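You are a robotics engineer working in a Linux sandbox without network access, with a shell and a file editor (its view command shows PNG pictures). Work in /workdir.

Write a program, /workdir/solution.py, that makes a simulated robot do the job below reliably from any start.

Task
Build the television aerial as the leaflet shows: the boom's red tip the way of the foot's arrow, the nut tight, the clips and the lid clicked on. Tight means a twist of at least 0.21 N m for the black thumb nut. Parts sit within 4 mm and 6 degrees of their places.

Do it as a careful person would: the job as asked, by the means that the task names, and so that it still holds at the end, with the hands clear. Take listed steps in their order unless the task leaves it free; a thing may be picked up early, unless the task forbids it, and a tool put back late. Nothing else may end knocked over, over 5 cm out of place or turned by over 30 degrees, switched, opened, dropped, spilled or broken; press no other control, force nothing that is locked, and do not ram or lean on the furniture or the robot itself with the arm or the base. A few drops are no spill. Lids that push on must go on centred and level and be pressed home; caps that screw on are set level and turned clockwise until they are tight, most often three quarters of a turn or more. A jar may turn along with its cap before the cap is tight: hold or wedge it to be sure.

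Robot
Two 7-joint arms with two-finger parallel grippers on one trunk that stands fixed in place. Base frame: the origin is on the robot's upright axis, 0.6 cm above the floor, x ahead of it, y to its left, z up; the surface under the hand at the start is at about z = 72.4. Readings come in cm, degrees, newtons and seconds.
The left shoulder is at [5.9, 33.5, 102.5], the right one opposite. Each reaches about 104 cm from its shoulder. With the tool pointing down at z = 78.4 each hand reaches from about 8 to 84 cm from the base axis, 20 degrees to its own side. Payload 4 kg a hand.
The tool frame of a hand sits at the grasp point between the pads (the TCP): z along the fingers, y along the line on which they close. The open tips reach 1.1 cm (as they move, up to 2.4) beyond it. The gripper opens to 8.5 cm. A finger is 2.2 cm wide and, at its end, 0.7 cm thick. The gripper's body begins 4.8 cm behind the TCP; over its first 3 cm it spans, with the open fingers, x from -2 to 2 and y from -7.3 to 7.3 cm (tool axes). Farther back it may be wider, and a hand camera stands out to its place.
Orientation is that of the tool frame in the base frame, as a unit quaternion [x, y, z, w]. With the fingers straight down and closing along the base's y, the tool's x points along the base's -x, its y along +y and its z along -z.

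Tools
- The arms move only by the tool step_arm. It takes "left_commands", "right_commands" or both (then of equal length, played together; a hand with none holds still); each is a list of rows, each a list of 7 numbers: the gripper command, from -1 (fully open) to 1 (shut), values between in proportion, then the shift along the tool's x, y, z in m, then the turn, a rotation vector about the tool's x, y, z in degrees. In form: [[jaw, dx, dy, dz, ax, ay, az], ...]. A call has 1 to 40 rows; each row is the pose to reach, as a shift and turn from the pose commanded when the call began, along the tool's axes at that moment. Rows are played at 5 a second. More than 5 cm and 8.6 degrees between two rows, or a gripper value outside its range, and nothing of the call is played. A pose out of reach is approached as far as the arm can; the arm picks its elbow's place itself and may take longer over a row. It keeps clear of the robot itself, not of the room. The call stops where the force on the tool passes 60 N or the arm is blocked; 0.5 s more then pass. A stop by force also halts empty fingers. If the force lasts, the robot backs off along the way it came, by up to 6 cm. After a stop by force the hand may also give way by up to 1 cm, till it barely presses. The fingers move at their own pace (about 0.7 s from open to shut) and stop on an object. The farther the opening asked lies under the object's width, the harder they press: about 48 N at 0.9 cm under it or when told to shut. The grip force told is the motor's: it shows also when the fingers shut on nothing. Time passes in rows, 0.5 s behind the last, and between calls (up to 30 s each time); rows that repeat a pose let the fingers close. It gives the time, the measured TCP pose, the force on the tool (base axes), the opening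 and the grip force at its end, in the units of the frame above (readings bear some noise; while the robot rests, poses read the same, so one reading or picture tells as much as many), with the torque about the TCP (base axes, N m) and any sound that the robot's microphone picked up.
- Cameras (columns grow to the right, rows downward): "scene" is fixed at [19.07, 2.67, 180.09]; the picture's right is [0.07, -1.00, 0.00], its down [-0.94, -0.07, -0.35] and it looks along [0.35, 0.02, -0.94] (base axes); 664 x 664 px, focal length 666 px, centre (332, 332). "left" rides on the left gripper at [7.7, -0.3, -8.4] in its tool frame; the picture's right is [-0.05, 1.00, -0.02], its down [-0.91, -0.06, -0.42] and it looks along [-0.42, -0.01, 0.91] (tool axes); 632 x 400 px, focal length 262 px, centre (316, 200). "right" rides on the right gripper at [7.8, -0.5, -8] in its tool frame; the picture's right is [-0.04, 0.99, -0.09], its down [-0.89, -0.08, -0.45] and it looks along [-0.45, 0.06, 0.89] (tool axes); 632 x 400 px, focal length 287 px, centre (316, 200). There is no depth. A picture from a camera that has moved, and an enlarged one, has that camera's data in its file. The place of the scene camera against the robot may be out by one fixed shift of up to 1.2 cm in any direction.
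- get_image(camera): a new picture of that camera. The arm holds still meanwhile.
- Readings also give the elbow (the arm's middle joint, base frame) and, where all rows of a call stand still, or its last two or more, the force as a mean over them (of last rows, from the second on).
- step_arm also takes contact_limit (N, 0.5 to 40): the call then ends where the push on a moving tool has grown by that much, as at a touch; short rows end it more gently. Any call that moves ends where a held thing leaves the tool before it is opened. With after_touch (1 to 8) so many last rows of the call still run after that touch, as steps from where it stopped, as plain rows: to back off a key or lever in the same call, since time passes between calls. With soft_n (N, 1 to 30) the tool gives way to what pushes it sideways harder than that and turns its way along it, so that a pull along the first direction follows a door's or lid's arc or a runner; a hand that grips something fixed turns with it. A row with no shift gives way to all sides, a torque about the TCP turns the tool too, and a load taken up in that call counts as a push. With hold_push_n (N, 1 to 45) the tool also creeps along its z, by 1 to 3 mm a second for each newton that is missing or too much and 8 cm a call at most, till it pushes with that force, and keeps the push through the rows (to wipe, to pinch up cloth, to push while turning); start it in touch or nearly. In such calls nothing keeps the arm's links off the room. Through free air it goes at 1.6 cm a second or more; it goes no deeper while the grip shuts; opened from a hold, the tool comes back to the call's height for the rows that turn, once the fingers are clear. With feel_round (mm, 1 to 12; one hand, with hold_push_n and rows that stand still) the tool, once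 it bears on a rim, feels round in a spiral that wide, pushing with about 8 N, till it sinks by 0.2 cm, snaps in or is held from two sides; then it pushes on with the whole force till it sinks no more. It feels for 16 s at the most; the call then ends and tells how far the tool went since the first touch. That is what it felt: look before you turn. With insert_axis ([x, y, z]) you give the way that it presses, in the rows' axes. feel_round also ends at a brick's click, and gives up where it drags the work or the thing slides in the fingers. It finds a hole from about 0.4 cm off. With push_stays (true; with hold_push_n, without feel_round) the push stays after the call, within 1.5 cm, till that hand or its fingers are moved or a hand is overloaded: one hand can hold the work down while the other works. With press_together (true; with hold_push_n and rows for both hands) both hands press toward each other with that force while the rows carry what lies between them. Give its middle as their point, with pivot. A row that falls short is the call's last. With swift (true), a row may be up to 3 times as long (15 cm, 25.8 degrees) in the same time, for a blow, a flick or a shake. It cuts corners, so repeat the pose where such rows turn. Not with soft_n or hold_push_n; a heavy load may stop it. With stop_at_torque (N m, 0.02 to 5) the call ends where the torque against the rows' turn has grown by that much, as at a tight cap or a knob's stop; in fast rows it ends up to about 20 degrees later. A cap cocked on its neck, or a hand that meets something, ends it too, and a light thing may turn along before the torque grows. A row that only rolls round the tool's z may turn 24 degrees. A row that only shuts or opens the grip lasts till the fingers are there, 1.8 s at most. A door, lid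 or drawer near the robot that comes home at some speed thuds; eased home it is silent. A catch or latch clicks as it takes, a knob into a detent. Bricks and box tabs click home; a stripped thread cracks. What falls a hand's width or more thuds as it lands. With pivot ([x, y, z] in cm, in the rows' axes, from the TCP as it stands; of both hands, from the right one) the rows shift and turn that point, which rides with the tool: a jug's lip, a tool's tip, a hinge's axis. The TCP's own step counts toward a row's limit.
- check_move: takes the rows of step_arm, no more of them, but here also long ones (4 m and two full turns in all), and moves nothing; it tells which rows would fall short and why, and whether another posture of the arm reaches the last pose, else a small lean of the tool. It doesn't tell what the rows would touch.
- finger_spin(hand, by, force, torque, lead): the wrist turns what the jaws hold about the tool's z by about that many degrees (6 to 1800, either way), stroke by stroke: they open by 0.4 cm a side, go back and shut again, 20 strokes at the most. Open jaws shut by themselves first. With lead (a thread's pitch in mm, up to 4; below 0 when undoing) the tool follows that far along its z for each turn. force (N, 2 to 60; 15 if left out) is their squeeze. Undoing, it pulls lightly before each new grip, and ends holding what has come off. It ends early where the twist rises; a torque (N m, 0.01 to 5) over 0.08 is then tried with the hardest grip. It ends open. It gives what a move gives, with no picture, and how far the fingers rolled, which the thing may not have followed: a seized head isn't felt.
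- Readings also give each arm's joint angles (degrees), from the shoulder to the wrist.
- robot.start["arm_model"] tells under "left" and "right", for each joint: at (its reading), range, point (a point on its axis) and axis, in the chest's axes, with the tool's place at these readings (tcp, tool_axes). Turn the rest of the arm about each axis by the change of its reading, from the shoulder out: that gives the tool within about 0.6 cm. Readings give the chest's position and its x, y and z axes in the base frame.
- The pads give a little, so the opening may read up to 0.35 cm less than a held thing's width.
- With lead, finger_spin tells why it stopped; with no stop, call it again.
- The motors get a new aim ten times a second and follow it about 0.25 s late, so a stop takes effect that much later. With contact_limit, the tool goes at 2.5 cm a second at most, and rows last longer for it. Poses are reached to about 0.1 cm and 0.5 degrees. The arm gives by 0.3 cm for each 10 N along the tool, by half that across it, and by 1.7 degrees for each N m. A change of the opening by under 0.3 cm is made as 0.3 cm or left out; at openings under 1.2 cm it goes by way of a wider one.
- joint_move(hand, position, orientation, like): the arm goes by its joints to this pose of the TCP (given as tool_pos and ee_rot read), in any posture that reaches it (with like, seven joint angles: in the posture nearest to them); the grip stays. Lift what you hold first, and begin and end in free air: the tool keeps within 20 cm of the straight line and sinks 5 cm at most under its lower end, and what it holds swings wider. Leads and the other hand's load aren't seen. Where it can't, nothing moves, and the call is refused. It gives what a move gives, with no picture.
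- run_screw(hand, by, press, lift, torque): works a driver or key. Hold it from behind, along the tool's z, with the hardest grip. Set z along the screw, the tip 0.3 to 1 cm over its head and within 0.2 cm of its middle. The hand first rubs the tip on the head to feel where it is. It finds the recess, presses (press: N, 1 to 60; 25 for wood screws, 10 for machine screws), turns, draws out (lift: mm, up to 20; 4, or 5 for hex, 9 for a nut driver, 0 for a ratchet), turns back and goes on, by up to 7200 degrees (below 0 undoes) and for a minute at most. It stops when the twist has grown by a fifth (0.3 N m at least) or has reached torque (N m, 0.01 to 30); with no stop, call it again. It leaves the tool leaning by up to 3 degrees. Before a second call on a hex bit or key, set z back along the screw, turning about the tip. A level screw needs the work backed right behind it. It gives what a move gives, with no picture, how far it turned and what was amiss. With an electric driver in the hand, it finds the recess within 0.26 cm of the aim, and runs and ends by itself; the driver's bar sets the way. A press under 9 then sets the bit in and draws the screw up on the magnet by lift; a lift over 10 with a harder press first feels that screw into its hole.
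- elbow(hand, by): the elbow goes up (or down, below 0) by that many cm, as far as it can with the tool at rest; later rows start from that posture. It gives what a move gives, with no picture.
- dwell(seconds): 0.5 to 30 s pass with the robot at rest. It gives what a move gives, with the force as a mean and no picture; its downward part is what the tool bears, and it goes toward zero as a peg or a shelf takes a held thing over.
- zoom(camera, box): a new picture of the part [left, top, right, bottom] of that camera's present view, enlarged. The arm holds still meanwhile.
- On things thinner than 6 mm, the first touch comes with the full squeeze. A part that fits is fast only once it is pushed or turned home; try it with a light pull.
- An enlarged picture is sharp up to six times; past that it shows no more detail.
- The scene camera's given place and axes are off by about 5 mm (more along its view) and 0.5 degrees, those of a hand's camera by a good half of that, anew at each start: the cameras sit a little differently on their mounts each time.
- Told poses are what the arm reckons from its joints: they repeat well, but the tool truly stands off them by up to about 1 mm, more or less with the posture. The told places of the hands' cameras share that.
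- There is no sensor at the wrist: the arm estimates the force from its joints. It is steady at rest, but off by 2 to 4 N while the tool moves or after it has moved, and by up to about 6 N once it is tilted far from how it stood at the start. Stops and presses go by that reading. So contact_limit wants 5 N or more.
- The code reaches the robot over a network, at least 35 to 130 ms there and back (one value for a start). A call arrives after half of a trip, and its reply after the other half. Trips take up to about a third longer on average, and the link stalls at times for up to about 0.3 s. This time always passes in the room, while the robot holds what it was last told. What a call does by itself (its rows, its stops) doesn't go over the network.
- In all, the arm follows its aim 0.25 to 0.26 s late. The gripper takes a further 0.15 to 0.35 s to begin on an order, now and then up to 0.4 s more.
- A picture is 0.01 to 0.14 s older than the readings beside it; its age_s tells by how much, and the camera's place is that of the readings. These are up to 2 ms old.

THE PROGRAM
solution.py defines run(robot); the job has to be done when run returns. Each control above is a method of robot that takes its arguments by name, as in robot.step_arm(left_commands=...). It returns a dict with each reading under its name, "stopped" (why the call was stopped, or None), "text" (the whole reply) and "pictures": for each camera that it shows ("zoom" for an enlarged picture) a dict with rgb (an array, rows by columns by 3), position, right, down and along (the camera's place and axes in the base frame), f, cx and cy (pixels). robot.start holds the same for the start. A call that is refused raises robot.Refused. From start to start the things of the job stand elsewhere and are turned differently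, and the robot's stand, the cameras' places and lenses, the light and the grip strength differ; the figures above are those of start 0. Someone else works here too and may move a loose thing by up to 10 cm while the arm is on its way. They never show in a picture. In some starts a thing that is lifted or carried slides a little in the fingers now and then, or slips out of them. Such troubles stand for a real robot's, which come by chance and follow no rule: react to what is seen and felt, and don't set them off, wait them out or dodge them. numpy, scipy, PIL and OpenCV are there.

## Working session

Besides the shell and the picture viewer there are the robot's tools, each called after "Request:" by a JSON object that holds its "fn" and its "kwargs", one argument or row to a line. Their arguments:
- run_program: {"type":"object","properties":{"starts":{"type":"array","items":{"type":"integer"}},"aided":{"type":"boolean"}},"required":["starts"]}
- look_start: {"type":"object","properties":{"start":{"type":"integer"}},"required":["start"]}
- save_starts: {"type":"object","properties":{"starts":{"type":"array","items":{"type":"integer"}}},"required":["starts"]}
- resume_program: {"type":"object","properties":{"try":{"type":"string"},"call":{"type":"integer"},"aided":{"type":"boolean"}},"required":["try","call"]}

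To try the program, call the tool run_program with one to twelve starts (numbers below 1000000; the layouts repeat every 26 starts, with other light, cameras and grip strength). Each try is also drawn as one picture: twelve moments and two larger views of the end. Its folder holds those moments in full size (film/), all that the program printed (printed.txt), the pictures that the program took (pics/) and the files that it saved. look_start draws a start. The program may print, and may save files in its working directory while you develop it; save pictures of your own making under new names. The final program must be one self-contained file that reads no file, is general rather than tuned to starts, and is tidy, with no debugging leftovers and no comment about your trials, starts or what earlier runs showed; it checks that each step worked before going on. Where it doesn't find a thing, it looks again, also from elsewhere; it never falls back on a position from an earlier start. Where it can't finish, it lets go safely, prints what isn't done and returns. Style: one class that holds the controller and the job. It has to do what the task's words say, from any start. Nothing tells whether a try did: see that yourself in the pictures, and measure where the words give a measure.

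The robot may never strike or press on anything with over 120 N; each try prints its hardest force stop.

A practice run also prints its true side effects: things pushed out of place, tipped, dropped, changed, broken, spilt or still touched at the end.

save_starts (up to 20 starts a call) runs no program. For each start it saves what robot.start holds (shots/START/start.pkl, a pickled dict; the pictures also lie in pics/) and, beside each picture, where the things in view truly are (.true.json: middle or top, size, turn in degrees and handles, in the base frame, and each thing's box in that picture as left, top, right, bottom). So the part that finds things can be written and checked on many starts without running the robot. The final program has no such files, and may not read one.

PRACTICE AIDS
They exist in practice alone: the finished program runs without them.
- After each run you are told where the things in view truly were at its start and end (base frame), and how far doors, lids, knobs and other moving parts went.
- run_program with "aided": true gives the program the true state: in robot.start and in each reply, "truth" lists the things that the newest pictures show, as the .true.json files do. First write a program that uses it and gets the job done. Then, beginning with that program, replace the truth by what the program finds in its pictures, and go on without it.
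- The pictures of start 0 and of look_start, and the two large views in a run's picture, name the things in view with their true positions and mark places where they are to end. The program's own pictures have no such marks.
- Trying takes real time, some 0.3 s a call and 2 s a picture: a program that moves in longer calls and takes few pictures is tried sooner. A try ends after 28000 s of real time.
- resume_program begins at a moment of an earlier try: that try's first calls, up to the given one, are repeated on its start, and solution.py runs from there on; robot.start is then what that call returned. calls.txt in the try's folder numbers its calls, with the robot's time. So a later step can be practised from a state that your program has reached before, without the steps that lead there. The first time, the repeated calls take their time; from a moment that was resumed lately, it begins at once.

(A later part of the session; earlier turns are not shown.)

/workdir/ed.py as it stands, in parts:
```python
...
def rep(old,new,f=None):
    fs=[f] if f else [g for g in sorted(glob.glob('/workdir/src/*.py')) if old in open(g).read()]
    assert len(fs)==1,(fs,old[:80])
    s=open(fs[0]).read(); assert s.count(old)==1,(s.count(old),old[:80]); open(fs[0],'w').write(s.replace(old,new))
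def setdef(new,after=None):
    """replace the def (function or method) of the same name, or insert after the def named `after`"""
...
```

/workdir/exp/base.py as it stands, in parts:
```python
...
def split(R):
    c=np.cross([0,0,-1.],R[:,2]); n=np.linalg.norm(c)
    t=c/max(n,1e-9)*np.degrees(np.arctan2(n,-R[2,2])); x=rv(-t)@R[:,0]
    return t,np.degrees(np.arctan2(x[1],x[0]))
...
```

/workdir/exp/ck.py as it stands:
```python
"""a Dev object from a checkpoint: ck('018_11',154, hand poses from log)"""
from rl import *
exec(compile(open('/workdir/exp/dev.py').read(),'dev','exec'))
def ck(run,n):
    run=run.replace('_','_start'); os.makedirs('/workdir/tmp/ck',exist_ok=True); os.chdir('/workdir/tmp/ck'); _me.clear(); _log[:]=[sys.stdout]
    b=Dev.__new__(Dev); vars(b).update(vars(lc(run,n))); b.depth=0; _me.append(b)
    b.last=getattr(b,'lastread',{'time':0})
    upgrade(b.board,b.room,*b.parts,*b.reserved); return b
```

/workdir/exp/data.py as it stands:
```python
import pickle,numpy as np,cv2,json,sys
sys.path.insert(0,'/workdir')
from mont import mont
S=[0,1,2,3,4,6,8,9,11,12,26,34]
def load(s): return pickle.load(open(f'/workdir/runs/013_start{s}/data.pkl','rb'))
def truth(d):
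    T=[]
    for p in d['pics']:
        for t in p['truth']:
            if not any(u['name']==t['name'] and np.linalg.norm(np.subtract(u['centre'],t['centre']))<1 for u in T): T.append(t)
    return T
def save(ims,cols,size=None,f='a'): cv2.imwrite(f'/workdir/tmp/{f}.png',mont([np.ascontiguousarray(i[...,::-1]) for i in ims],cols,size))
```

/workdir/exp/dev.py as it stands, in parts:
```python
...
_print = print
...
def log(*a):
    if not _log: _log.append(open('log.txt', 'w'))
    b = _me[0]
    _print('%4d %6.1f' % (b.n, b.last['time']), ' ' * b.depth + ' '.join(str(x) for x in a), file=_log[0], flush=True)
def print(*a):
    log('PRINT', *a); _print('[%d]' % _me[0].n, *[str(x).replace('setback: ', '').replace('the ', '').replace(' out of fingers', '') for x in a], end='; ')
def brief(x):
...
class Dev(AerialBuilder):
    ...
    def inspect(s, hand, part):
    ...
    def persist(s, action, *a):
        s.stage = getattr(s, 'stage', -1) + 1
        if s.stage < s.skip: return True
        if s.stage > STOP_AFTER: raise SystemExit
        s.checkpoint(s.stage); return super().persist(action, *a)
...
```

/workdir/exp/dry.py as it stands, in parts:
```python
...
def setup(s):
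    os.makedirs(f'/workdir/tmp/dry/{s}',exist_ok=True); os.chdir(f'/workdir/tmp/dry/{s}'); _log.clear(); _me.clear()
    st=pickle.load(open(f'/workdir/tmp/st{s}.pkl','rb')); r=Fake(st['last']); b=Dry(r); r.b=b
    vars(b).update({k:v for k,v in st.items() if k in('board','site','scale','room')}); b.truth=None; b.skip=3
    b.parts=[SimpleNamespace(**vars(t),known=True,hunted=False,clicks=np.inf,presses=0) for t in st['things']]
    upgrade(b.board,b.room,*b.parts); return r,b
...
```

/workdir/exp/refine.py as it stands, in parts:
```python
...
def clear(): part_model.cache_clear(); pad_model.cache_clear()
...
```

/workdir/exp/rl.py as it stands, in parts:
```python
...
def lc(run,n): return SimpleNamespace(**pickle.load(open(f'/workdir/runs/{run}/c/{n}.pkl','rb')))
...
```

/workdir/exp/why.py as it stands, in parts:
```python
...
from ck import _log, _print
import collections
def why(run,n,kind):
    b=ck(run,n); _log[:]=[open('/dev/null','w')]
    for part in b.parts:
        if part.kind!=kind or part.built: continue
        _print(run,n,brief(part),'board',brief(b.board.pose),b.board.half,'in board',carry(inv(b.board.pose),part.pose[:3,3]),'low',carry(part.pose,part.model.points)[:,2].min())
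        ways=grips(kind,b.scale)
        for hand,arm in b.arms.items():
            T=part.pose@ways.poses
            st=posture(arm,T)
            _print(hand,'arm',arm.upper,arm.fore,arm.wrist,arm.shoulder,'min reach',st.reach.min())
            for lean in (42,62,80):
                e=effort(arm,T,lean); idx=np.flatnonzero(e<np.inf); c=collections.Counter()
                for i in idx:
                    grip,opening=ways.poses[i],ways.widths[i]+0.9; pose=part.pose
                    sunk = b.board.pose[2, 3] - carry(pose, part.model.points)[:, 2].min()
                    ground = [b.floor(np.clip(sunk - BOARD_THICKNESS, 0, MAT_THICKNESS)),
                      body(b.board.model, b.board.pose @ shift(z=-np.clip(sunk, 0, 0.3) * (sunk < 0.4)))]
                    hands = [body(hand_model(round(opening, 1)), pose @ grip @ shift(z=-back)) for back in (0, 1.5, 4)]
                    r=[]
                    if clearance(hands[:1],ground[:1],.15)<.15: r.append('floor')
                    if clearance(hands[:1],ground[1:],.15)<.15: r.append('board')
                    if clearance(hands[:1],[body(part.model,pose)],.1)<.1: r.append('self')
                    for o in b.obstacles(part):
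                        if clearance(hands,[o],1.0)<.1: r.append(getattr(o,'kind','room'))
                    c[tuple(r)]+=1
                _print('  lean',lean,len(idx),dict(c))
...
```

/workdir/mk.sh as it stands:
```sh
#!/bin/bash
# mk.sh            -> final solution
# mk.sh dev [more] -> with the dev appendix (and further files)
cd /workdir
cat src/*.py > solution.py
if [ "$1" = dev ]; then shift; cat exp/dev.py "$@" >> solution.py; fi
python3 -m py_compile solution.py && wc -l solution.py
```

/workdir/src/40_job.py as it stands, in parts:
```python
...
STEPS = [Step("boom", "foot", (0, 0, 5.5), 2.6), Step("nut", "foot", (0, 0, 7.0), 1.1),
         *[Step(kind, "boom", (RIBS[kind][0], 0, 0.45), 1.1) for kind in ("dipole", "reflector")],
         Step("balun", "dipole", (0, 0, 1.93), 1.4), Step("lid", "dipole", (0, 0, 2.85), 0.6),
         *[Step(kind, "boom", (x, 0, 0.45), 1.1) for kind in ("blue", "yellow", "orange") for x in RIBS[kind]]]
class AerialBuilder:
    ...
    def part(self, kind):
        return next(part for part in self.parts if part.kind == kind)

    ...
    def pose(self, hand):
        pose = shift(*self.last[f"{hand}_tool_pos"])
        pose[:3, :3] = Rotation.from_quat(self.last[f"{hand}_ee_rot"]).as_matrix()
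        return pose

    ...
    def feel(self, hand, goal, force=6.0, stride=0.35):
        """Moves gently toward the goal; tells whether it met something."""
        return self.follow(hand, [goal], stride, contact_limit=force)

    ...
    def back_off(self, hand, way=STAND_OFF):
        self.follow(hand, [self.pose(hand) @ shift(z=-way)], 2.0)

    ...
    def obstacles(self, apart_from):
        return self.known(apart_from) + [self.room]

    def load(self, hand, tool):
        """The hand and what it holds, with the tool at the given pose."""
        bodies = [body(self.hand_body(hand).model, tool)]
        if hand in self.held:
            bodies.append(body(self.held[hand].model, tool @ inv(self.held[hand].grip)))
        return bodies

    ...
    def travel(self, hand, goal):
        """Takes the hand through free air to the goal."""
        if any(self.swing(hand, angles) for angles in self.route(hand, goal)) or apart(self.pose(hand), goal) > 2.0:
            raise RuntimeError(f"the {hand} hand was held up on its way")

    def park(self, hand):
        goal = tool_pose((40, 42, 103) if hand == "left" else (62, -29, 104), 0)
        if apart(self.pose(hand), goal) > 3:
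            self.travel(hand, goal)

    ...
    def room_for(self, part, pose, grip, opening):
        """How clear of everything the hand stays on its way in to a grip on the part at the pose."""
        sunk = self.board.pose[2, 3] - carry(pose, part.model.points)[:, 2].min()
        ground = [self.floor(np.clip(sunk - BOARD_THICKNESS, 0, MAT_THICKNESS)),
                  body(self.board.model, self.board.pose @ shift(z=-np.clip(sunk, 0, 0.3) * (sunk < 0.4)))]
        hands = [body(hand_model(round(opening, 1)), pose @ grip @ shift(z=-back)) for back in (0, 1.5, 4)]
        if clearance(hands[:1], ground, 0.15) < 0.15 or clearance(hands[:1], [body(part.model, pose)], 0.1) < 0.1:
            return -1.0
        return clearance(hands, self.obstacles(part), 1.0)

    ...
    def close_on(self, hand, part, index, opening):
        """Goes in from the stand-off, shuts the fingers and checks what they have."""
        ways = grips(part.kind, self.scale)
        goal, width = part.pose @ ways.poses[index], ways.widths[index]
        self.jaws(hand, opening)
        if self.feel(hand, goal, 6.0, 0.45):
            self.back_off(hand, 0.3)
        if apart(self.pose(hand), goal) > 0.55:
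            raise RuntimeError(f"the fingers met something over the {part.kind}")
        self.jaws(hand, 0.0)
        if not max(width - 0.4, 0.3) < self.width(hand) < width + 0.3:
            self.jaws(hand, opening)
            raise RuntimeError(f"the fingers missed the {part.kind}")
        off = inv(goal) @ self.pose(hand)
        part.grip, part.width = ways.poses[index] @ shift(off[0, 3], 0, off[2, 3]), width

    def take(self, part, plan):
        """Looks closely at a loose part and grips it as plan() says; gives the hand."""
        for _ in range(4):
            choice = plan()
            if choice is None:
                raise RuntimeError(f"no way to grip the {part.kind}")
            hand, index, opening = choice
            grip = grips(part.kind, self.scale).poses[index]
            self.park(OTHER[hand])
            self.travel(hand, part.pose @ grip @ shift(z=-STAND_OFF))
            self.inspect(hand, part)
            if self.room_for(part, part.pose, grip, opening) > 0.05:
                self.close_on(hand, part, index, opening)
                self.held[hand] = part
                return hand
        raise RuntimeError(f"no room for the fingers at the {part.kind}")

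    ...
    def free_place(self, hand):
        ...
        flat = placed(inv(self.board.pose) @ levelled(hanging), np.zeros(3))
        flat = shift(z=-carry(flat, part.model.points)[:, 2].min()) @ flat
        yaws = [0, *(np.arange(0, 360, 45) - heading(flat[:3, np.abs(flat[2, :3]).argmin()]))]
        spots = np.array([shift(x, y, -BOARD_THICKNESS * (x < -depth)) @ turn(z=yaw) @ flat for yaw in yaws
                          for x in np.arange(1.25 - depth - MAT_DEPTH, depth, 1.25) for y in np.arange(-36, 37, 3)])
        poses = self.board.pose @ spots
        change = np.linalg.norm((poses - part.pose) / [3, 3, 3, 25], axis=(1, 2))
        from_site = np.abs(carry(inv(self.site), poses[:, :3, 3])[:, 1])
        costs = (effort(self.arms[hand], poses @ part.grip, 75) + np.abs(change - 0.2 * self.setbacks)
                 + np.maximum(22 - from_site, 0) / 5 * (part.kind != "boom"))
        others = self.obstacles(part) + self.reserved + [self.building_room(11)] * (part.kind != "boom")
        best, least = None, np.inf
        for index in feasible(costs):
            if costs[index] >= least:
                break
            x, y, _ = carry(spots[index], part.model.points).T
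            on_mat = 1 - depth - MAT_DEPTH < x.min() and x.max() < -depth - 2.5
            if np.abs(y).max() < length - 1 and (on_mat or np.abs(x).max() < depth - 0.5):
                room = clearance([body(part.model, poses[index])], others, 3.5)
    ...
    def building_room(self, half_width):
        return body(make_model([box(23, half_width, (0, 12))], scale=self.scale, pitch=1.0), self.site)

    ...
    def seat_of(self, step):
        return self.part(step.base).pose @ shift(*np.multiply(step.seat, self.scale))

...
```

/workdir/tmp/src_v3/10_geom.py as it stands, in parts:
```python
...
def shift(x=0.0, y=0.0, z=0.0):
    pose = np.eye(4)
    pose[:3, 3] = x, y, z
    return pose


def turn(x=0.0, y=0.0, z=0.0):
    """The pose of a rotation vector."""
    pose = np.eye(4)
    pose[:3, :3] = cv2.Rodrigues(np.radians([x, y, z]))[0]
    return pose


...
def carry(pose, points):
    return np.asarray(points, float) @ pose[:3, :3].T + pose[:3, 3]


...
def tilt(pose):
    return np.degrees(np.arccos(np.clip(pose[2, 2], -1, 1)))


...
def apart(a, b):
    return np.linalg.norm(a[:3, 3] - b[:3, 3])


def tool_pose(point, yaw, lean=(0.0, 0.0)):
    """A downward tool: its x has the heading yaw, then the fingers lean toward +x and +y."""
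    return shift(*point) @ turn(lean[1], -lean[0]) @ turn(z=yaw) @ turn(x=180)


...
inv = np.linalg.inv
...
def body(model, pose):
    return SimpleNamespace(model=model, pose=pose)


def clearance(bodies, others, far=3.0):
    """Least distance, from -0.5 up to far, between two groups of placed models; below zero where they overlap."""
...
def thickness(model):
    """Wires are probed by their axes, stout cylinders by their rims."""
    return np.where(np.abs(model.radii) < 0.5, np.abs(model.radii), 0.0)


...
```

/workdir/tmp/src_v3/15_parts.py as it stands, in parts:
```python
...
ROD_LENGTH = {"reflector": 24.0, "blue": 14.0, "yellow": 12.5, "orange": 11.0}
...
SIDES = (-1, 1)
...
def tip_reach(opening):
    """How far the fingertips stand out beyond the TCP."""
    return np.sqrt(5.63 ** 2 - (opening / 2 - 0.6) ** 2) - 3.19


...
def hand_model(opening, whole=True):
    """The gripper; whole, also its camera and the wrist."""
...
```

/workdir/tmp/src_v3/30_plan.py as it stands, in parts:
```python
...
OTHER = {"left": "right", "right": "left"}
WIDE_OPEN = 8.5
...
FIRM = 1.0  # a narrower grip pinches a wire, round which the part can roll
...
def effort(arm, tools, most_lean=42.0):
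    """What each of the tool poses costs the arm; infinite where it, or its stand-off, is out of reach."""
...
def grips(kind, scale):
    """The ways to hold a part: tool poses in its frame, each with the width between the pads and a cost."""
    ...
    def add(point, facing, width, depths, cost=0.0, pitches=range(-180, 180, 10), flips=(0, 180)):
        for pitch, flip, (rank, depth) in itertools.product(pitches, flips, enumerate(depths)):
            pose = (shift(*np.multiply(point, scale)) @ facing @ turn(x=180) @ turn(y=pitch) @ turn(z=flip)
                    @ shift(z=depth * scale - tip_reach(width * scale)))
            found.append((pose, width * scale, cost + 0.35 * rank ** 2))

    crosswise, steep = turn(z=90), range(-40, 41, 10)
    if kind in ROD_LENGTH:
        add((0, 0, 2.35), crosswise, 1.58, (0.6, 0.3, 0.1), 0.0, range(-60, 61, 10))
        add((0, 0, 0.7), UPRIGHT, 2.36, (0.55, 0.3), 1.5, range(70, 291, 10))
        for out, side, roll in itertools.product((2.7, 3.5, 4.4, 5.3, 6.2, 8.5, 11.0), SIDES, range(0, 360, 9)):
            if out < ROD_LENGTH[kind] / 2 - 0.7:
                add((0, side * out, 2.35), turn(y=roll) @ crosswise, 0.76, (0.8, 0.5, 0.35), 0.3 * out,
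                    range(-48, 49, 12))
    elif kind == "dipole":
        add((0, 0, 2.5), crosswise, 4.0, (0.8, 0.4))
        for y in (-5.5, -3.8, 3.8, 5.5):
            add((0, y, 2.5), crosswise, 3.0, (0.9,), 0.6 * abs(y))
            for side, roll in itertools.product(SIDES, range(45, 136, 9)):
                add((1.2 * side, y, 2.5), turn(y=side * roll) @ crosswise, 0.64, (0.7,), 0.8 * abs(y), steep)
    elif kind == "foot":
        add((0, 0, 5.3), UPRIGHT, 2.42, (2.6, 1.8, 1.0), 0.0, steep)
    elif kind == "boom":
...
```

```bash
cd /workdir && cat exp/rl.py exp/fuzz.py exp/dry.py; cat ed.py exp/ed.py 2>/dev/null; cat exp/drop.py
```

```text
"""helpers to look at what a dev run kept"""
from lib import *
import os
def lv(run,i):
    d=pickle.load(open(f'/workdir/runs/{run}/v/{i}.pkl','rb')); rgb=cv2.imdecode(d.pop('png'),1)
    v=make_view(dict(rgb=rgb,f=d['f'],cx=d['centre'][0]+.5,cy=d['centre'][1]+.5),d['hand'],d['camera'],d['screens'])
    for k in ('id','tool','truth','width'): setattr(v,k,d[k])
    v.rgb=rgb; return v
def lf(run,name):
    out=[]
    for p,pose,a,kw,r in pickle.load(open(f'/workdir/runs/{run}/f/{name}.pkl','rb')):
        pairs=[]
        for m,i,sc in p: v=lv(run,i); v.screens=sc; pairs.append((m,v))
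        out.append(SimpleNamespace(pairs=pairs,pose=pose,a=a,kw=kw,r=r))
    return out
def lc(run,n): return SimpleNamespace(**pickle.load(open(f'/workdir/runs/{run}/c/{n}.pkl','rb')))
def vids(run): return sorted(int(f[:-4]) for f in os.listdir(f'/workdir/runs/{run}/v'))
if __name__=='__main__':
    ims=[]
    for arg in sys.argv[1:]:
        run,name=arg.split(':'); run=run.replace('_','_start')
        if name.isdigit(): ims.append(cv2.resize(lv(run,name).rgb,(632,400),interpolation=cv2.INTER_AREA)); continue
        f=lf(run,name)[-1]
        for m,v in f.pairs: ims.append(cv2.resize(draw(v,[(m,f.r.pose)]),(632,400),interpolation=cv2.INTER_AREA))
    save(ims,2)
"""planner fuzz: a part is dropped somewhere on its way. fuzz.py from to [near]"""
from dry import *
from builtins import print
import dry, lib
SETS=[0,1,2,3,4,8,9,11,26]
def case(seed,near=None):
    g=np.random.default_rng(seed); s=SETS[g.integers(len(SETS))]; r,b=setup(s); k=int(g.integers(len(STEPS)))
    os.makedirs(f'/workdir/tmp/dry/f{seed%2}',exist_ok=True); os.chdir(f'/workdir/tmp/dry/f{seed%2}')
    foot=b.part('foot'); foot.pose=b.site; foot.built=True
    for st in STEPS[:k]:
        p=next(p for p in b.parts if p.kind==st.kind and not p.built); p.pose=b.seat_of(st); p.built=True
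    st=STEPS[k]; p=next(p for p in b.parts if p.kind==st.kind and not p.built); seat=b.seat_of(st); start=p.pose
    b.parts=[q for q in b.parts if q is p or q.built or q.kind!=p.kind and clearance([q],[b.building_room(8)])>0]
    u=g.random(); near=g.random()<.5 if near is None else near
    for _ in range(999):
        ways=resting_ways(p.kind,True); w=int(g.integers(len(ways))); R=turn(z=g.uniform(0,360) if p.kind!='boom' else 90+g.normal()*15)@ways[w][0]
        uu=1 if near else g.random()
        c=start[:3,3]*(1-uu)+seat[:3,3]*uu+g.normal(size=3)*3; P=shift(*c)@R@shift(*-p.model.middle); pts=carry(P,p.model.points)
        z=max(ground_level(b.board,q) for q in pts); onfoot=(np.abs(carry(inv(b.site),c)[:2])<np.array([8.4,5.4])*b.scale).all()
        if onfoot: z=b.site[2,3]+1.2*b.scale
        p.pose=shift(z=z-pts[:,2].min())@P
        if clearance([p],b.obstacles(p))>-.05: break
    return r,b,p,st,f'{seed} set{s} {brief(st)} way{w} at {carry(inv(b.site),c)[:2].round(1)} yaw {wrap(heading(R[:3,1])-90):.0f} foot{int(onfoot)}'
if __name__=='__main__':
    out=[]; lib.print=out.append
    for seed in (range(int(sys.argv[1]),int(sys.argv[2]),2) if sys.argv[1]!='-' else map(int,sys.argv[2:])):
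        r,b,p,st,d=case(seed); out.clear(); b.skip=0; t=time.time(); lib.TRIES=4
        ok=b.persist(b.install,st)
        print('OK  ' if ok else 'FAIL',d,'cpu %.0f'%(time.time()-t),'lim',getattr(r,'lim',0),len(out),list(dict.fromkeys(o[9:] for o in out)),flush=True)
"""dry run of the planner on a fake robot"""
from lib import *
import os; os.makedirs('/workdir/tmp/dry',exist_ok=True)
exec(compile(open('/workdir/exp/dev.py').read(),'dev','exec'))
class Fake:
    class Refused(Exception): pass
    def __init__(s,last): s.start=dict(last); s.l=s.start; s.t=0
    def step_arm(s,left_commands=None,right_commands=None,**k):
        h='left' if left_commands else 'right'; rows=np.array(left_commands or right_commands); b=s.b
        prev=np.eye(4)
        for r in rows:
            P=shift(*r[1:4]*100)@turn(*r[4:]); a=turn_of(inv(prev)@P)
            assert apart(P,prev)<=5 and np.linalg.norm(a)<=(24 if np.abs(a[:2]).max()<1e-4 else 8.6),(apart(P,prev),a)
            prev=P
            st=posture(b.arms[h],b.pose(h)@P)
            if abs(st.twist)>172 or st.reach>73 or st.reach<25 or st.bend>116: log('LIMIT',st); s.lim=getattr(s,'lim',0)+1
        assert len(rows)<=40
        P=b.pose(h)@P; l=dict(b.last); l[h+'_tool_pos']=list(P[:3,3]); l[h+'_ee_rot']=list(Rotation.from_matrix(P[:3,:3]).as_quat())
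        w=(1-rows[-1,0])/2*8.5; l[h+'_width']=round(max(w,b.held[h].width if h in b.held else getattr(b,'gw',0)),2)
        l[h+'_joint angles']=list(joint_angles(b.arms[h],P,l[h+'_joint angles']))
        s.t+=len(rows)/5+.7; l.update(time=s.t,text='',stopped=None); return l
    def joint_move(s,hand,position,orientation,like):
        l=dict(s.b.last); s.t+=.8+np.abs(np.subtract(like,l[hand+'_joint angles'])).max()/20
        assert np.abs(like).max()<175 and 2<like[3]<145 and abs(like[5])<117,like
        l.update({hand+'_tool_pos':position,hand+'_ee_rot':orientation,hand+'_joint angles':like},time=s.t,text='',stopped=None); return l
    def finger_spin(s,**k): s.t+=100; return dict(s.b.last,stopped='torque asked for')
    def dwell(s,seconds): s.t+=seconds; return dict(s.b.last)
class Dry(Dev):
    def close_views(s,*a,**k): return []
    def refit(s,*a,**k): return True
    def inspect(s,h,p): s.jaws(h,WIDE_OPEN)
    def refit_held(s,*a,**k): return True
    def refit_aerial(s,*a,**k): return True
    def checkpoint(s,t): pass
    def close_on(s,h,t,i,*a):
        s.gw=grips(t.kind,s.scale).widths[i]
        try: return super().close_on(h,t,i,*a)
        finally: s.gw=0
    def bear_on(s,*a,**k): s.clicks+=1
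def setup(s):
    os.makedirs(f'/workdir/tmp/dry/{s}',exist_ok=True); os.chdir(f'/workdir/tmp/dry/{s}'); _log.clear(); _me.clear()
    st=pickle.load(open(f'/workdir/tmp/st{s}.pkl','rb')); r=Fake(st['last']); b=Dry(r); r.b=b
    vars(b).update({k:v for k,v in st.items() if k in('board','site','scale','room')}); b.truth=None; b.skip=3
    b.parts=[SimpleNamespace(**vars(t),known=True,hunted=False,clicks=np.inf,presses=0) for t in st['things']]
    upgrade(b.board,b.room,*b.parts); return r,b
for s in map(int,sys.argv[1:] if __name__=='__main__' else []):
    r,b=setup(s)
    t=time.time()
    try: b.build()
    except Exception: _print(traceback.format_exc()[-900:])
    _print(s,'stage',b.stage,'calls',b.n,'t %.0f cpu %.0f'%(r.t,time.time()-t),'lim',getattr(r,'lim',0),flush=True)
"""tiny edit helper: rep(file, old, new)"""
import glob
def rep(old,new,f=None):
    fs=[f] if f else [g for g in sorted(glob.glob('/workdir/src/*.py')) if old in open(g).read()]
    assert len(fs)==1,(fs,old[:80])
    s=open(fs[0]).read(); assert s.count(old)==1,(s.count(old),old[:80]); open(fs[0],'w').write(s.replace(old,new))
def setdef(new,after=None):
    """replace the def (function or method) of the same name, or insert after the def named `after`"""
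    import re
    new=new.strip('\n')+'\n'
    m=re.search(r'^( *)def (\w+)\(',new,re.M); ind,name=m.groups()
    pat=re.compile(r'^(?:'+ind+r'@.*\n)*'+ind+r'def '+(after or name)+r'\(.*\n(?:(?:'+ind+r' .*)?\n)*?(?=\n*(?:'+(' {0,%d}'%len(ind))+r'\S|\Z))',re.M)
    for g in sorted(glob.glob('/workdir/src/*.py')):
        s=open(g).read(); k=pat.search(s)
        if k:
            s=s[:k.end()]+('\n' if ind else '\n\n')+new+s[k.end():] if after else s[:k.start()]+new+s[k.end():]
            open(g,'w').write(s); return
    raise KeyError(after or name)
def deldef(name,ind='    '):
    import re
    pat=re.compile(r'^(?:'+ind+r'@.*\n)*'+ind+r'def '+name+r'\(.*\n(?:(?:'+ind+r' .*)?\n)*',re.M)
    for g in sorted(glob.glob('/workdir/src/*.py')):
        s=open(g).read(); k=pat.search(s)
        if k: open(g,'w').write(s[:k.start()]+s[k.end():]); return
    raise KeyError(name)


# practice only: let go of carried parts on purpose, to exercise the recovery
DROP_KINDS = None
DROP_RATE = 1.0
_swing = Dev.swing
def _dropping(s, hand, angles):
    if not hasattr(s, 'rng'): s.rng = np.random.default_rng(int(abs(s.arms['left'].tool[0, 3]) * 1e4) + DROP_SEED)
    p = s.held.get(hand)
    if p is not None and not getattr(p, 'dropped', 0) and (DROP_KINDS is None or p.kind in DROP_KINDS):
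        a, b = s.pose(hand), stance(s.arms[hand], angles).tool
        if s.rng.random() < DROP_RATE * (apart(a, b) / 130 + 0.02):
            p.dropped = 1; u = s.rng.random() * 0.9
            _swing(s, hand, s.joints(hand) + u * (angles - s.joints(hand)))
            v = (inv(s.pose(hand)) @ b)[:3, 3]; v = unit(v) * min(np.linalg.norm(v) / 5, 2.0)
            w = s.rng.normal(size=3); w = unit(w) * s.rng.choice([0, 4, 7]) * (p.kind in ('nut', 'lid', 'balun'))
            log('DROP', brief(p)); s.opening[hand] = s.width(hand) + 0.8
            s.play(hand, np.outer(np.arange(1, 5), np.r_[v, w])); s.jaws(hand, 0.0)
    return _swing(s, hand, angles)
Dev.swing = _dropping
DROP_SEED = 1
```

```bash
cd /workdir/exp && cat > /tmp/q.py <<'E'
import sys; sys.path.insert(0,'/workdir/exp')
from ck import *
from ck import _print
b=ck('023_41',219); p=b.part('reflector'); w=grips('reflector',b.scale); g=p.pose@w.poses[19203]
_print(brief(p),brief(g),b.scale,'tip',carry(g,(0,0,tip_reach(.7))),'in part',carry(w.poses[19203],(0,0,tip_reach(.7))))
_print([carry(p.pose,np.array([0,y,2.35])*b.scale) for y in (-12,-4.4,0,4.4,12)], brief(b.board.pose))
E
OMP_NUM_THREADS=1 python3 /tmp/q.py; cat /workdir/runs/023_start41/printed.txt | head -40; grep -c . /workdir/runs/023_start41/log.txt; cd /workdir; grep -h "close_on" runs/02[0-3]*/log.txt | wc -l;  grep -h "RAISE" runs/02[0-3]*/log.txt | sed -E 's/.*RAISE//' | sort | uniq -c | sort -rn
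```

```text
reflectorP(58.45 54.43 74.44 y-77.2 t74.4) T(53.56 51.07 77.60 y13 l-6,1) 0.938 tip [53.29 51.11 75.18] in part [ 0.45 -5.82  2.06]
[array([48.07, 49.91, 76.22]), array([54.98, 51.47, 75.47]), array([58.98, 52.38, 75.03]), array([62.99, 53.29, 74.6 ]), array([69.9 , 54.85, 73.85])] P(61.97 12.27 74.60 y4.0 t0.0)
[219] fingers missed reflector; [224] no way to grip reflector; [225] no way to grip reflector; [226] no way to grip reflector; [227] no way to grip reflector; [228] no way to grip reflector; [228] no way to grip reflector; [228] not done: reflector, balun, lid, blue, blue, yellow, yellow, orange, orange; end: stage 7 calls 229 t 623.6 cpu 81 MB 394
586
564
     63  can't multiply sequence by non-int of type 'numpy.bool'
     15  no way to grip the orange
      9  the blue slipped out of the fingers
      8  no way to grip the blue
      7  the orange slipped out of the fingers
      7  no way to grip the reflector
      6  the lid slipped out of the fingers
      6  no way to grip the lid
      5  the yellow slipped out of the fingers
      5  the reflector slipped out of the fingers
      5  the boom slipped out of the fingers
      5  the balun slipped out of the fingers
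      5  no way to grip the nut
      4  the nut slipped out of the fingers
      4  the dipole slipped out of the fingers
      3  the yellow isn't where it was
      2  the reflector isn't where it was
      2  the orange has shifted in the fingers
      2  the nut isn't where it was
      2  the blue isn't where it was
      2  the blue can't be seated as it is held
      1  the reflector doesn't go into its seat
      1  the orange isn't where it was
      1  the lid isn't where it was
      1  the lid doesn't go into its seat
      1  the fingers missed the reflector
      1  the fingers missed the nut
      1  the fingers met something over the boom
      1  the fingers met something over the balun
      1  the dipole isn't where it was
      1  the boom isn't in its seat
      1  the blue doesn't go into its seat
      1  the blue can't be handed over as it is held
      1  the balun isn't where it was
      1  the aerial has been moved
      1  no way to grip the yellow
```

```bash
cd /workdir && cp -r src tmp/src_v4 && cat > /tmp/e.py <<'E'
import sys; sys.path.insert(0,'/workdir'); sys.path.insert(0,'/workdir/exp')
from ed import *
rep('''        for out, side, roll in itertools.product((2.7, 3.5, 4.4, 5.3, 6.2, 8.5, 11.0), SIDES, range(0, 360, 9)):
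            if out < ROD_LENGTH[kind] / 2 - 0.7:
                add((0, side * out, 2.35), turn(y=roll) @ crosswise, 0.76, (0.8, 0.5, 0.35), 0.3 * out,
                    range(-48, 49, 12))
''','''        add((0, 0, 1.2), crosswise, 1.58, (0.6, 0.3), 1.5, range(130, 231, 10))
        outs = [out for out in (2.7, 3.5, 4.4, 5.3, 6.2, 8.5, 11.0) if out < ROD_LENGTH[kind] / 2 - 0.7]
        for out, side, roll, slant in itertools.product(outs, SIDES, range(0, 360, 9), range(-48, 49, 12)):
            by_corner = (0.52 - 1.1 * abs(np.sin(np.radians(slant)))) / np.cos(np.radians(slant))
            add((0, side * out, 2.35), turn(y=roll) @ crosswise, 0.76, (0.8, 0.5, min(by_corner, 0.35)), 0.3 * out,
                [slant])
''')
rep('''        if clearance(hands[:1], ground, 0.15) < 0.15 or clearance(hands[:1], [body(part.model, pose)], 0.1) < 0.1:
''','''        least = max(0.15 - 0.1 * self.setbacks, -0.15)
        if clearance(hands[:1], ground, least) < least or clearance(hands[:1], [body(part.model, pose)], 0.1) < 0.1:
''')
rep('''        if self.feel(hand, goal, 6.0, 0.45):
            self.back_off(hand, 0.3)
''','''        if self.feel(hand, goal @ shift(z=0.1 * min(self.setbacks, 2) * (width < FIRM)), 6.0, 0.45):
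            self.back_off(hand, 0.15)
''')
rep('''        for _ in range(4):
            choice = plan()
            if choice is None:
                raise''','''        for _ in range(4):
            choice = plan()
            if choice is None:
                self.look_at(part)
                choice = plan()
            if choice is None:
                raise''')
setdef('''
    def look_at(self, part):
        """Inspects a part from the easiest free place over it."""
        tools = np.array([tool_pose(carry(part.pose, part.model.middle), yaw, (ahead, aside)) @ shift(z=-back)
                          for back in (9, 14) for yaw in range(0, 360, 30)
                          for ahead in (0, 15, 30) for aside in (-20, 0, 20)])
        options = [(cost + apart(tool, part.pose) / 3, hand, tool) for hand, arm in self.arms.items()
                   for cost, tool in zip(effort(arm, tools), tools) if cost < np.inf]
        for _, hand, tool in sorted(options, key=lambda option: option[0]):
            if clearance([body(hand_model(WIDE_OPEN), tool)], self.obstacles(None)) > 2.0:
                self.park(OTHER[hand])
                self.travel(hand, tool)
                return self.inspect(hand, part)
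''',after='inspect')
rep('''        costs = (effort(self.arms[hand], poses @ part.grip, 75) + np.abs(change - 0.2 * self.setbacks)
                 + np.maximum(22 - from_site, 0) / 5 * (part.kind != "boom"))
''','''        from_shoulder = np.linalg.norm(poses[:, :2, 3] - self.arms[hand].shoulder[:2], axis=1)
        costs = (effort(self.arms[hand], poses @ part.grip, 75) + np.abs(change - 0.2 * self.setbacks)
                 + np.maximum(from_shoulder - 62, 0) / 2 + np.maximum(22 - from_site, 0) / 5 * (part.kind != "boom"))
''')
E
python3 /tmp/e.py && ./mk.sh dev && cat exp/lib.py | head -60; cat exp/dry2.py; for r in runs/02[0-3]_start*; do echo -n "$(basename $r) "; grep -m1 "CHECKPOINT 3" $r/log.txt | awk '{printf "%s; ", $1}'; done
```

```text
1885 solution.py
import glob,time
from data import *
for f in sorted(glob.glob('/workdir/src/*.py')): exec(compile(open(f).read(),f,'exec'))
np.set_printoptions(precision=2,suppress=True,linewidth=170)
def cam_of(p):
    T=np.eye(4); T[:3,:3]=Rotation.from_matrix(np.c_[p['right'],p['down'],p['along']]).as_matrix(); T[:3,3]=p['position']; return T
def tool_of(p):
    T=np.eye(4); T[:3,3],T[:3,:3]=p['pose']; return T
def view_of(p,C=np.eye(4),screen=True):
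    v=make_view(p,p['hand'],cam_of(p)@C,[body(hand_model(round(p['width'],1),False),tool_of(p))] if screen else []); v.rgb=p['rgb']; return v
def draw(v,items,k=1,crop=None):
    im=cv2.resize(v.rgb if hasattr(v,'rgb') else np.clip(np.exp(v.tone)-25,0,255).astype('u1'),None,fx=k,fy=k,interpolation=cv2.INTER_CUBIC); A=[]
    for m,T in items:
        P=outline(m,T,v)[0]
        for u in (project(v,P)+.5)*k-.5: cv2.circle(im,(int(u[0]*16),int(u[1]*16)),16,(255,0,255),-1,cv2.LINE_AA,4); A.append(u)
    if crop and A:
        c=(np.min(A,0)+np.max(A,0))/2; x=int(np.clip(c[0]-crop[0]/2,0,max(0,im.shape[1]-crop[0]))); y=int(np.clip(c[1]-crop[1]/2,0,max(0,im.shape[0]-crop[1]))); im=im[y:y+crop[1],x:x+crop[0]]
    return im
def calib(d,h):
    ps=[p for p in d['pics'] if p['tag']=='fingers' and p['hand']==h]
    pairs=[(pad_model(p['width']),view_of(p,screen=False)) for p in ps]
    T=tool_of(ps[1]); r=fit(pairs,T,.3,.3,pivot=carry(inv(T),pairs[0][1].eye))
    cam=pairs[1][1].camera
    return inv(cam)@T@inv(r.pose)@cam,r,pairs
def upgrade(*things):
    for t in things:
        for m in (getattr(t,'model',None),getattr(t,'floor',None)):
            if m is not None and not hasattr(m,'low'): m.low,m.high=m.points.min(0),m.points.max(0); m.middle=(m.low+m.high)/2
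"""dry runs with the placed foot pushed away"""
from dry import *
import dry
from builtins import print
for s in map(int,sys.argv[1:]):
  for d in ((-6,8),(-6,-8),(0,10),(0,-10),(6,8),(6,-8)):
    r,b=setup(s); pf=b.place_foot
    def place():
        pf(); b.move_aerial(shift(*d))
    b.place_foot=place
    t=time.time(); b.build(); print(s,d,b.site[:2,3],'stage',b.stage,'calls',b.n,'t %.0f cpu %.0f'%(r.t,time.time()-t),'lim',getattr(r,'lim',0),flush=True)
020_start0 101; 020_start10 101; 020_start11 101; 020_start12 101; 020_start2 101; 020_start3 101; 020_start4 101; 020_start7 101; 020_start8 101; 021_start53 101; 021_start55 101; 021_start57 101; 021_start58 101; 021_start59 101; 021_start60 101; 021_start61 101; 021_start62 101; 022_start13 101; 022_start14 163; 022_start15 101; 022_start16 101; 022_start17 163; 022_start18 101; 022_start19 101; 022_start20 101; 022_start21 101; 023_start22 101; 023_start23 101; 023_start24 101; 023_start25 101; 023_start39 101; 023_start40 101; 023_start41 101; 023_start42 101; 023_start43 101; 
```

```bash
cd /workdir/exp && cat > mkst.py <<'E'
from rl import *
import re
for r in sorted(glob.glob('/workdir/runs/02[0-3]_start*')):
    run=os.path.basename(r); s=int(run.split('start')[1])
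    n=[int(l.split()[0]) for l in open(r+'/log.txt') if 'CHECKPOINT 3' in l][0]
    c=lc(run,n); th=[SimpleNamespace(kind=p.kind,model=p.model,pose=p.pose,built=False) for p in c.parts if p.known]
    if len(th)<13: print(run,'missing',[p.kind for p in c.parts if not p.known]); continue
    start=pickle.load(open('/workdir/tmp/st0.pkl','rb'))['last']
    pickle.dump(dict(last={**start,**{k:v for k,v in c.lastread.items()}},board=c.board,site=c.site,scale=c.scale,room=c.room,things=th),open(f'/workdir/tmp/st{100+s%26}.pkl','wb'))
E
python3 mkst.py; ls ../tmp/st1??.pkl | wc -l;  export OMP_NUM_THREADS=1; (timeout 560 python3 dry.py 113 114 115 116 117 118 119 > /tmp/o1 2>&1 & timeout 560 python3 dry.py 120 121 122 123 124 125 > /tmp/o2 2>&1; wait); cat /tmp/o1 /tmp/o2
```

```text
022_start17 missing ['orange']
26
the aerial is built
113 stage 15 calls 345 t 948 cpu 18 lim 0
the aerial is built
114 stage 15 calls 325 t 905 cpu 23 lim 0
the aerial is built
115 stage 15 calls 318 t 875 cpu 17 lim 0
the aerial is built
116 stage 15 calls 322 t 888 cpu 12 lim 0
the aerial is built
117 stage 15 calls 323 t 922 cpu 17 lim 0
the aerial is built
118 stage 15 calls 336 t 926 cpu 17 lim 0
the aerial is built
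119 stage 15 calls 342 t 938 cpu 19 lim 0
the aerial is built
120 stage 15 calls 345 t 962 cpu 17 lim 0
the aerial is built
121 stage 15 calls 336 t 947 cpu 17 lim 0
the aerial is built
122 stage 15 calls 344 t 953 cpu 17 lim 0
the aerial is built
123 stage 15 calls 353 t 982 cpu 19 lim 0
the aerial is built
124 stage 15 calls 330 t 918 cpu 16 lim 0
the aerial is built
125 stage 15 calls 349 t 970 cpu 16 lim 0
```

```bash
cd /workdir && grep -n "look_at(\|by_corner\|from_shoulder" src/*.py && cd exp && export OMP_NUM_THREADS=1; (timeout 560 python3 dry.py 100 101 102 103 104 105 106 > /tmp/o1 2>&1 & timeout 560 python3 dry.py 107 108 109 110 111 112 > /tmp/o2 2>&1; wait); cat /tmp/o1 /tmp/o2 | grep -v "is built"; sed -i 's/,.15)<.15/,LM)<LM/g; s/^import collections/import collections; LM=float(os.environ.get("LM",.15))/' why.py; LM=-0.05 python3 why.py 023_25:614:orange 023_42:581:orange 023_41:226:reflector | grep "lean 42\|^023" | cut -c1-420
```

```text
src/30_plan.py:146:            by_corner = (0.52 - 1.1 * abs(np.sin(np.radians(slant)))) / np.cos(np.radians(slant))
src/30_plan.py:147:            add((0, side * out, 2.35), turn(y=roll) @ crosswise, 0.76, (0.8, 0.5, min(by_corner, 0.35)), 0.3 * out,
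src/40_job.py:351:    def look_at(self, part):
src/40_job.py:420:                self.look_at(part)
src/40_job.py:470:        from_shoulder = np.linalg.norm(poses[:, :2, 3] - self.arms[hand].shoulder[:2], axis=1)
src/40_job.py:472:                 + np.maximum(from_shoulder - 62, 0) / 2 + np.maximum(22 - from_site, 0) / 5 * (part.kind != "boom"))
100 stage 15 calls 343 t 963 cpu 17 lim 0
101 stage 15 calls 345 t 970 cpu 15 lim 0
102 stage 15 calls 332 t 910 cpu 15 lim 0
103 stage 15 calls 322 t 901 cpu 15 lim 0
104 stage 15 calls 350 t 964 cpu 25 lim 0
105 stage 15 calls 337 t 942 cpu 15 lim 0
106 stage 15 calls 318 t 880 cpu 15 lim 0
107 stage 15 calls 328 t 912 cpu 22 lim 0
108 stage 15 calls 362 t 1006 cpu 18 lim 0
109 stage 15 calls 336 t 923 cpu 16 lim 0
110 stage 15 calls 345 t 959 cpu 15 lim 0
111 stage 15 calls 328 t 878 cpu 16 lim 0
112 stage 15 calls 308 t 853 cpu 13 lim 0
023_25 614 orangeP(85.59 -21.60 73.63 y-89.2 t88.9) board P(69.28 6.50 73.51 y-1.2 t0.0) [14.39 39.55] in board [ 16.92 -27.74   0.12] low 72.76132855118607
  lean 42 0 {}
  lean 42 331 {('floor', 'board', 'room'): 15, ('board', 'room'): 34, ('floor', 'board'): 58, ('board',): 109, ('room',): 7, (): 13, ('floor', 'self', 'room'): 47, ('self', 'room'): 5, ('floor', 'room'): 43}
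023_42 581 orangeT(79.31 -43.62 76.65 y-128 l3,12) board P(69.21 -0.22 74.68 y-3.0 t0.0) [14.68 40.11] in board [ 12.36 -42.81   1.97] low 73.68881674132163
  lean 42 0 {}
  lean 42 600 {('room',): 13, (): 26, ('floor', 'self', 'room'): 30, ('floor', 'room'): 51, ('floor', 'self'): 117, ('self',): 14, ('floor', 'board', 'self'): 10, ('floor', 'board', 'room'): 29, ('floor', 'board'): 98, ('board',): 173, ('board', 'room'): 11, ('floor',): 28}
023_41 226 reflectorP(57.95 55.61 74.52 y-70.3 t86.7) board P(61.97 12.27 74.60 y4.0 t0.0) [14.6  39.23] in board [-0.98 43.51 -0.08] low 73.77572915412635
  lean 42 2648 {('self',): 5, ('self', 'room'): 13, ('room',): 259, ('floor', 'self', 'room'): 72, ('floor', 'room'): 799, ('floor', 'board', 'room'): 417, ('floor', 'board', 'self', 'room'): 11, ('board', 'room'): 135, ('board',): 129, ('board', 'self', 'room'): 1, ('floor', 'board'): 630, ('floor', 'board', 'self'): 7, ('floor', 'self'): 12, ('floor',): 150, (): 8}
  lean 42 0 {}
```

```bash
cd /workdir/exp && cat > /tmp/q.py <<'E'
import sys; sys.path.insert(0,'/workdir/exp')
from lib import *
im=np.full((760,1200,3),255,'u1')
px=lambda p:(int(600-p[1]*10),int(300-p[0]*10))
COL=dict(foot=(200,200,200),boom=(200,200,200),nut=(0,0,0),lid=(128,0,128),balun=(0,160,0),dipole=(200,200,0),reflector=(90,90,90),blue=(255,0,0),yellow=(0,200,230),orange=(0,100,255))
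for s in range(100,126):
    st=pickle.load(open(f'/workdir/tmp/st{s}.pkl','rb')); B=inv(st['board'].pose); h=st['board'].half
    cv2.rectangle(im,px(h),px(-h),(220,255,220),1)
    for t in st['things']:
        m=t.model; ax=(m.high-m.low).argmax(); a=m.middle.copy(); b=m.middle.copy(); a[ax]=m.low[ax]; b[ax]=m.high[ax]
        cv2.line(im,px(carry(B@t.pose,a)),px(carry(B@t.pose,b)),COL[t.kind],1,cv2.LINE_AA); cv2.circle(im,px(carry(B@t.pose,m.middle)),4,COL[t.kind],-1 if tilt(t.pose)>45 else 1)
cv2.imwrite('/workdir/tmp/a.png',im)
E
python3 /tmp/q.py
```

```text
(no output)
```

View /workdir/tmp/a.png

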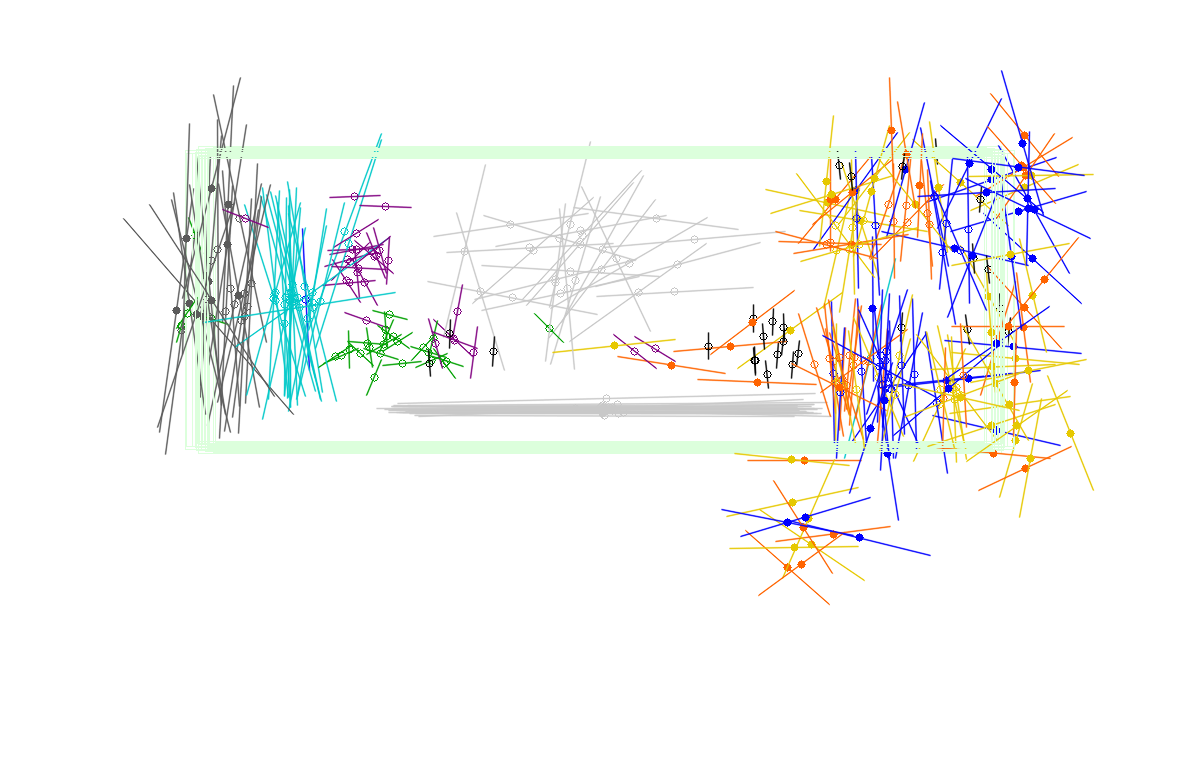

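```bash
cd /workdir/exp && cat > edge.py <<'E'
"""planner fuzz: a part lies at the board's edges. edge.py from to"""
from dry import *
from builtins import print
import dry, lib
from scipy.optimize import minimize
def settle(b,model,x,y,yaw,rest):
    h=b.board.half; P=model.points; th=thickness(model)
    ax=np.flatnonzero(th>0)
    if len(ax):
        P=np.vstack([P]+[P[ax]+d*model.tangents[ax] for d in (-.2,.2)]); th=np.r_[th,th[ax],th[ax]]
    def pose(a): return shift(x,y)@turn(z=yaw)@turn(x=a[0])@turn(y=a[1])@rest@shift(*-model.middle)
    def lift(a):
        Q=carry(pose(a),P)
        g=np.where((np.abs(Q[:,:2])<h).all(1),0,np.where((Q[:,0]<0)&(np.abs(Q[:,1])<h[1]+4),-.8,-1.3))
        return (g+th-Q[:,2]).max()
    a=minimize(lift,[0,0],method='Nelder-Mead',options=dict(initial_simplex=[[0,0],[2,0],[0,3]])).x
    return b.board.pose@shift(z=lift(a))@pose(a)
def case(seed):
    g=np.random.default_rng(seed); s=100+int(g.integers(26)); r,b=setup(s); k=int(g.choice([1,2,3,3,3,4,5,6,7,8,9,10,11]))
    os.makedirs(f'/workdir/tmp/dry/f{seed%2}',exist_ok=True); os.chdir(f'/workdir/tmp/dry/f{seed%2}')
    foot=b.part('foot'); foot.pose=b.site; foot.built=True
    for st in STEPS[:k]:
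        p=next(p for p in b.parts if p.kind==st.kind and not p.built); p.pose=b.seat_of(st); p.built=True
    st=STEPS[k]; p=next(p for p in b.parts if p.kind==st.kind and not p.built); h=b.board.half
    b.parts=[q for q in b.parts if q is p or q.built or q.kind!=p.kind and clearance([q],[b.building_room(8)])>0]
    for _ in range(999):
        side=1 if p.kind in ('reflector','dipole','lid','balun') else -1
        if g.random()<.65: x,y=g.uniform(-h[0],h[0]+2),side*(h[1]+g.uniform(-3,7 if side<0 else 3))
        else: x,y=h[0]+g.uniform(-4,3),side*g.uniform(20,h[1])
        yaw=90+g.normal()*20 if p.kind in ('reflector','dipole') else g.uniform(0,360)
        rest=turn(y=g.choice([0,90,-90,90,-90,180])) if p.kind in ROD_LENGTH else turn()
        p.pose=settle(b,p.model,x,y,yaw,rest)
        if clearance([p],b.obstacles(p))>-.05: break
    return r,b,p,st,f'{seed} set{s} {brief(st)} at {x-h[0]:.1f} {side*(abs(y)-h[1]):.1f} yaw {yaw:.0f} {brief(p.pose)}'
if __name__=='__main__':
    out=[]; lib.print=out.append; import collections; c=collections.Counter()
    for seed in (range(int(sys.argv[1]),int(sys.argv[2]),2) if sys.argv[1]!='-' else map(int,sys.argv[2:])):
        r,b,p,st,d=case(seed); out.clear(); b.skip=0; t=time.time(); lib.TRIES=5
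        ok=b.persist(b.install,st); c[len(out)]+=1
        if len(out)>2 or getattr(r,'lim',0): print('OK  ' if ok else 'FAIL',d,'cpu %.0f'%(time.time()-t),'lim',getattr(r,'lim',0),len(out),list(dict.fromkeys(o[9:] for o in out)),flush=True)
    print(sorted(c.items()))
E
export OMP_NUM_THREADS=1; (timeout 570 python3 edge.py 0 300 > /tmp/o1 2>&1 & timeout 570 python3 edge.py 1 300 > /tmp/o2 2>&1; wait); cat /tmp/o1 /tmp/o2
```

```text
FAIL 48 set103 balun@0 at -13.6 1.2 yaw 235 P(60.33 52.07 73.21 y-120.9 t24.4) cpu 2 lim 0 5 ['no way to grip the balun']
FAIL 190 set107 lid@0 at 1.7 0.9 yaw 212 P(75.67 47.26 73.94 y-143.1 t15.9) cpu 1 lim 0 5 ['no way to grip the lid']
FAIL 238 set116 balun@0 at 2.7 -8.2 yaw 305 P(88.21 30.74 73.38 y-58.5 t0.0) cpu 1 lim 0 5 ['no way to grip the balun']
FAIL 272 set102 balun@0 at -9.0 1.1 yaw 86 P(76.33 52.21 73.14 y87.7 t33.6) cpu 1 lim 0 5 ['no way to grip the balun']
[(0, 145), (1, 1), (5, 4)]
FAIL 3 set121 dipole@-12.8 at -6.2 2.7 yaw 100 P(71.33 56.49 71.79 y104.9 t0.0) cpu 5 lim 0 5 ['no way to grip the dipole']
FAIL 165 set115 lid@0 at -5.1 2.7 yaw 309 P(68.48 54.57 73.98 y-46.9 t12.9) cpu 1 lim 0 5 ['no way to grip the lid']
FAIL 221 set109 balun@0 at -1.0 1.0 yaw 115 P(88.18 41.69 73.30 y108.6 t20.1) cpu 0 lim 0 5 ['no way to grip the balun']
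[(0, 141), (1, 6), (5, 3)]
```

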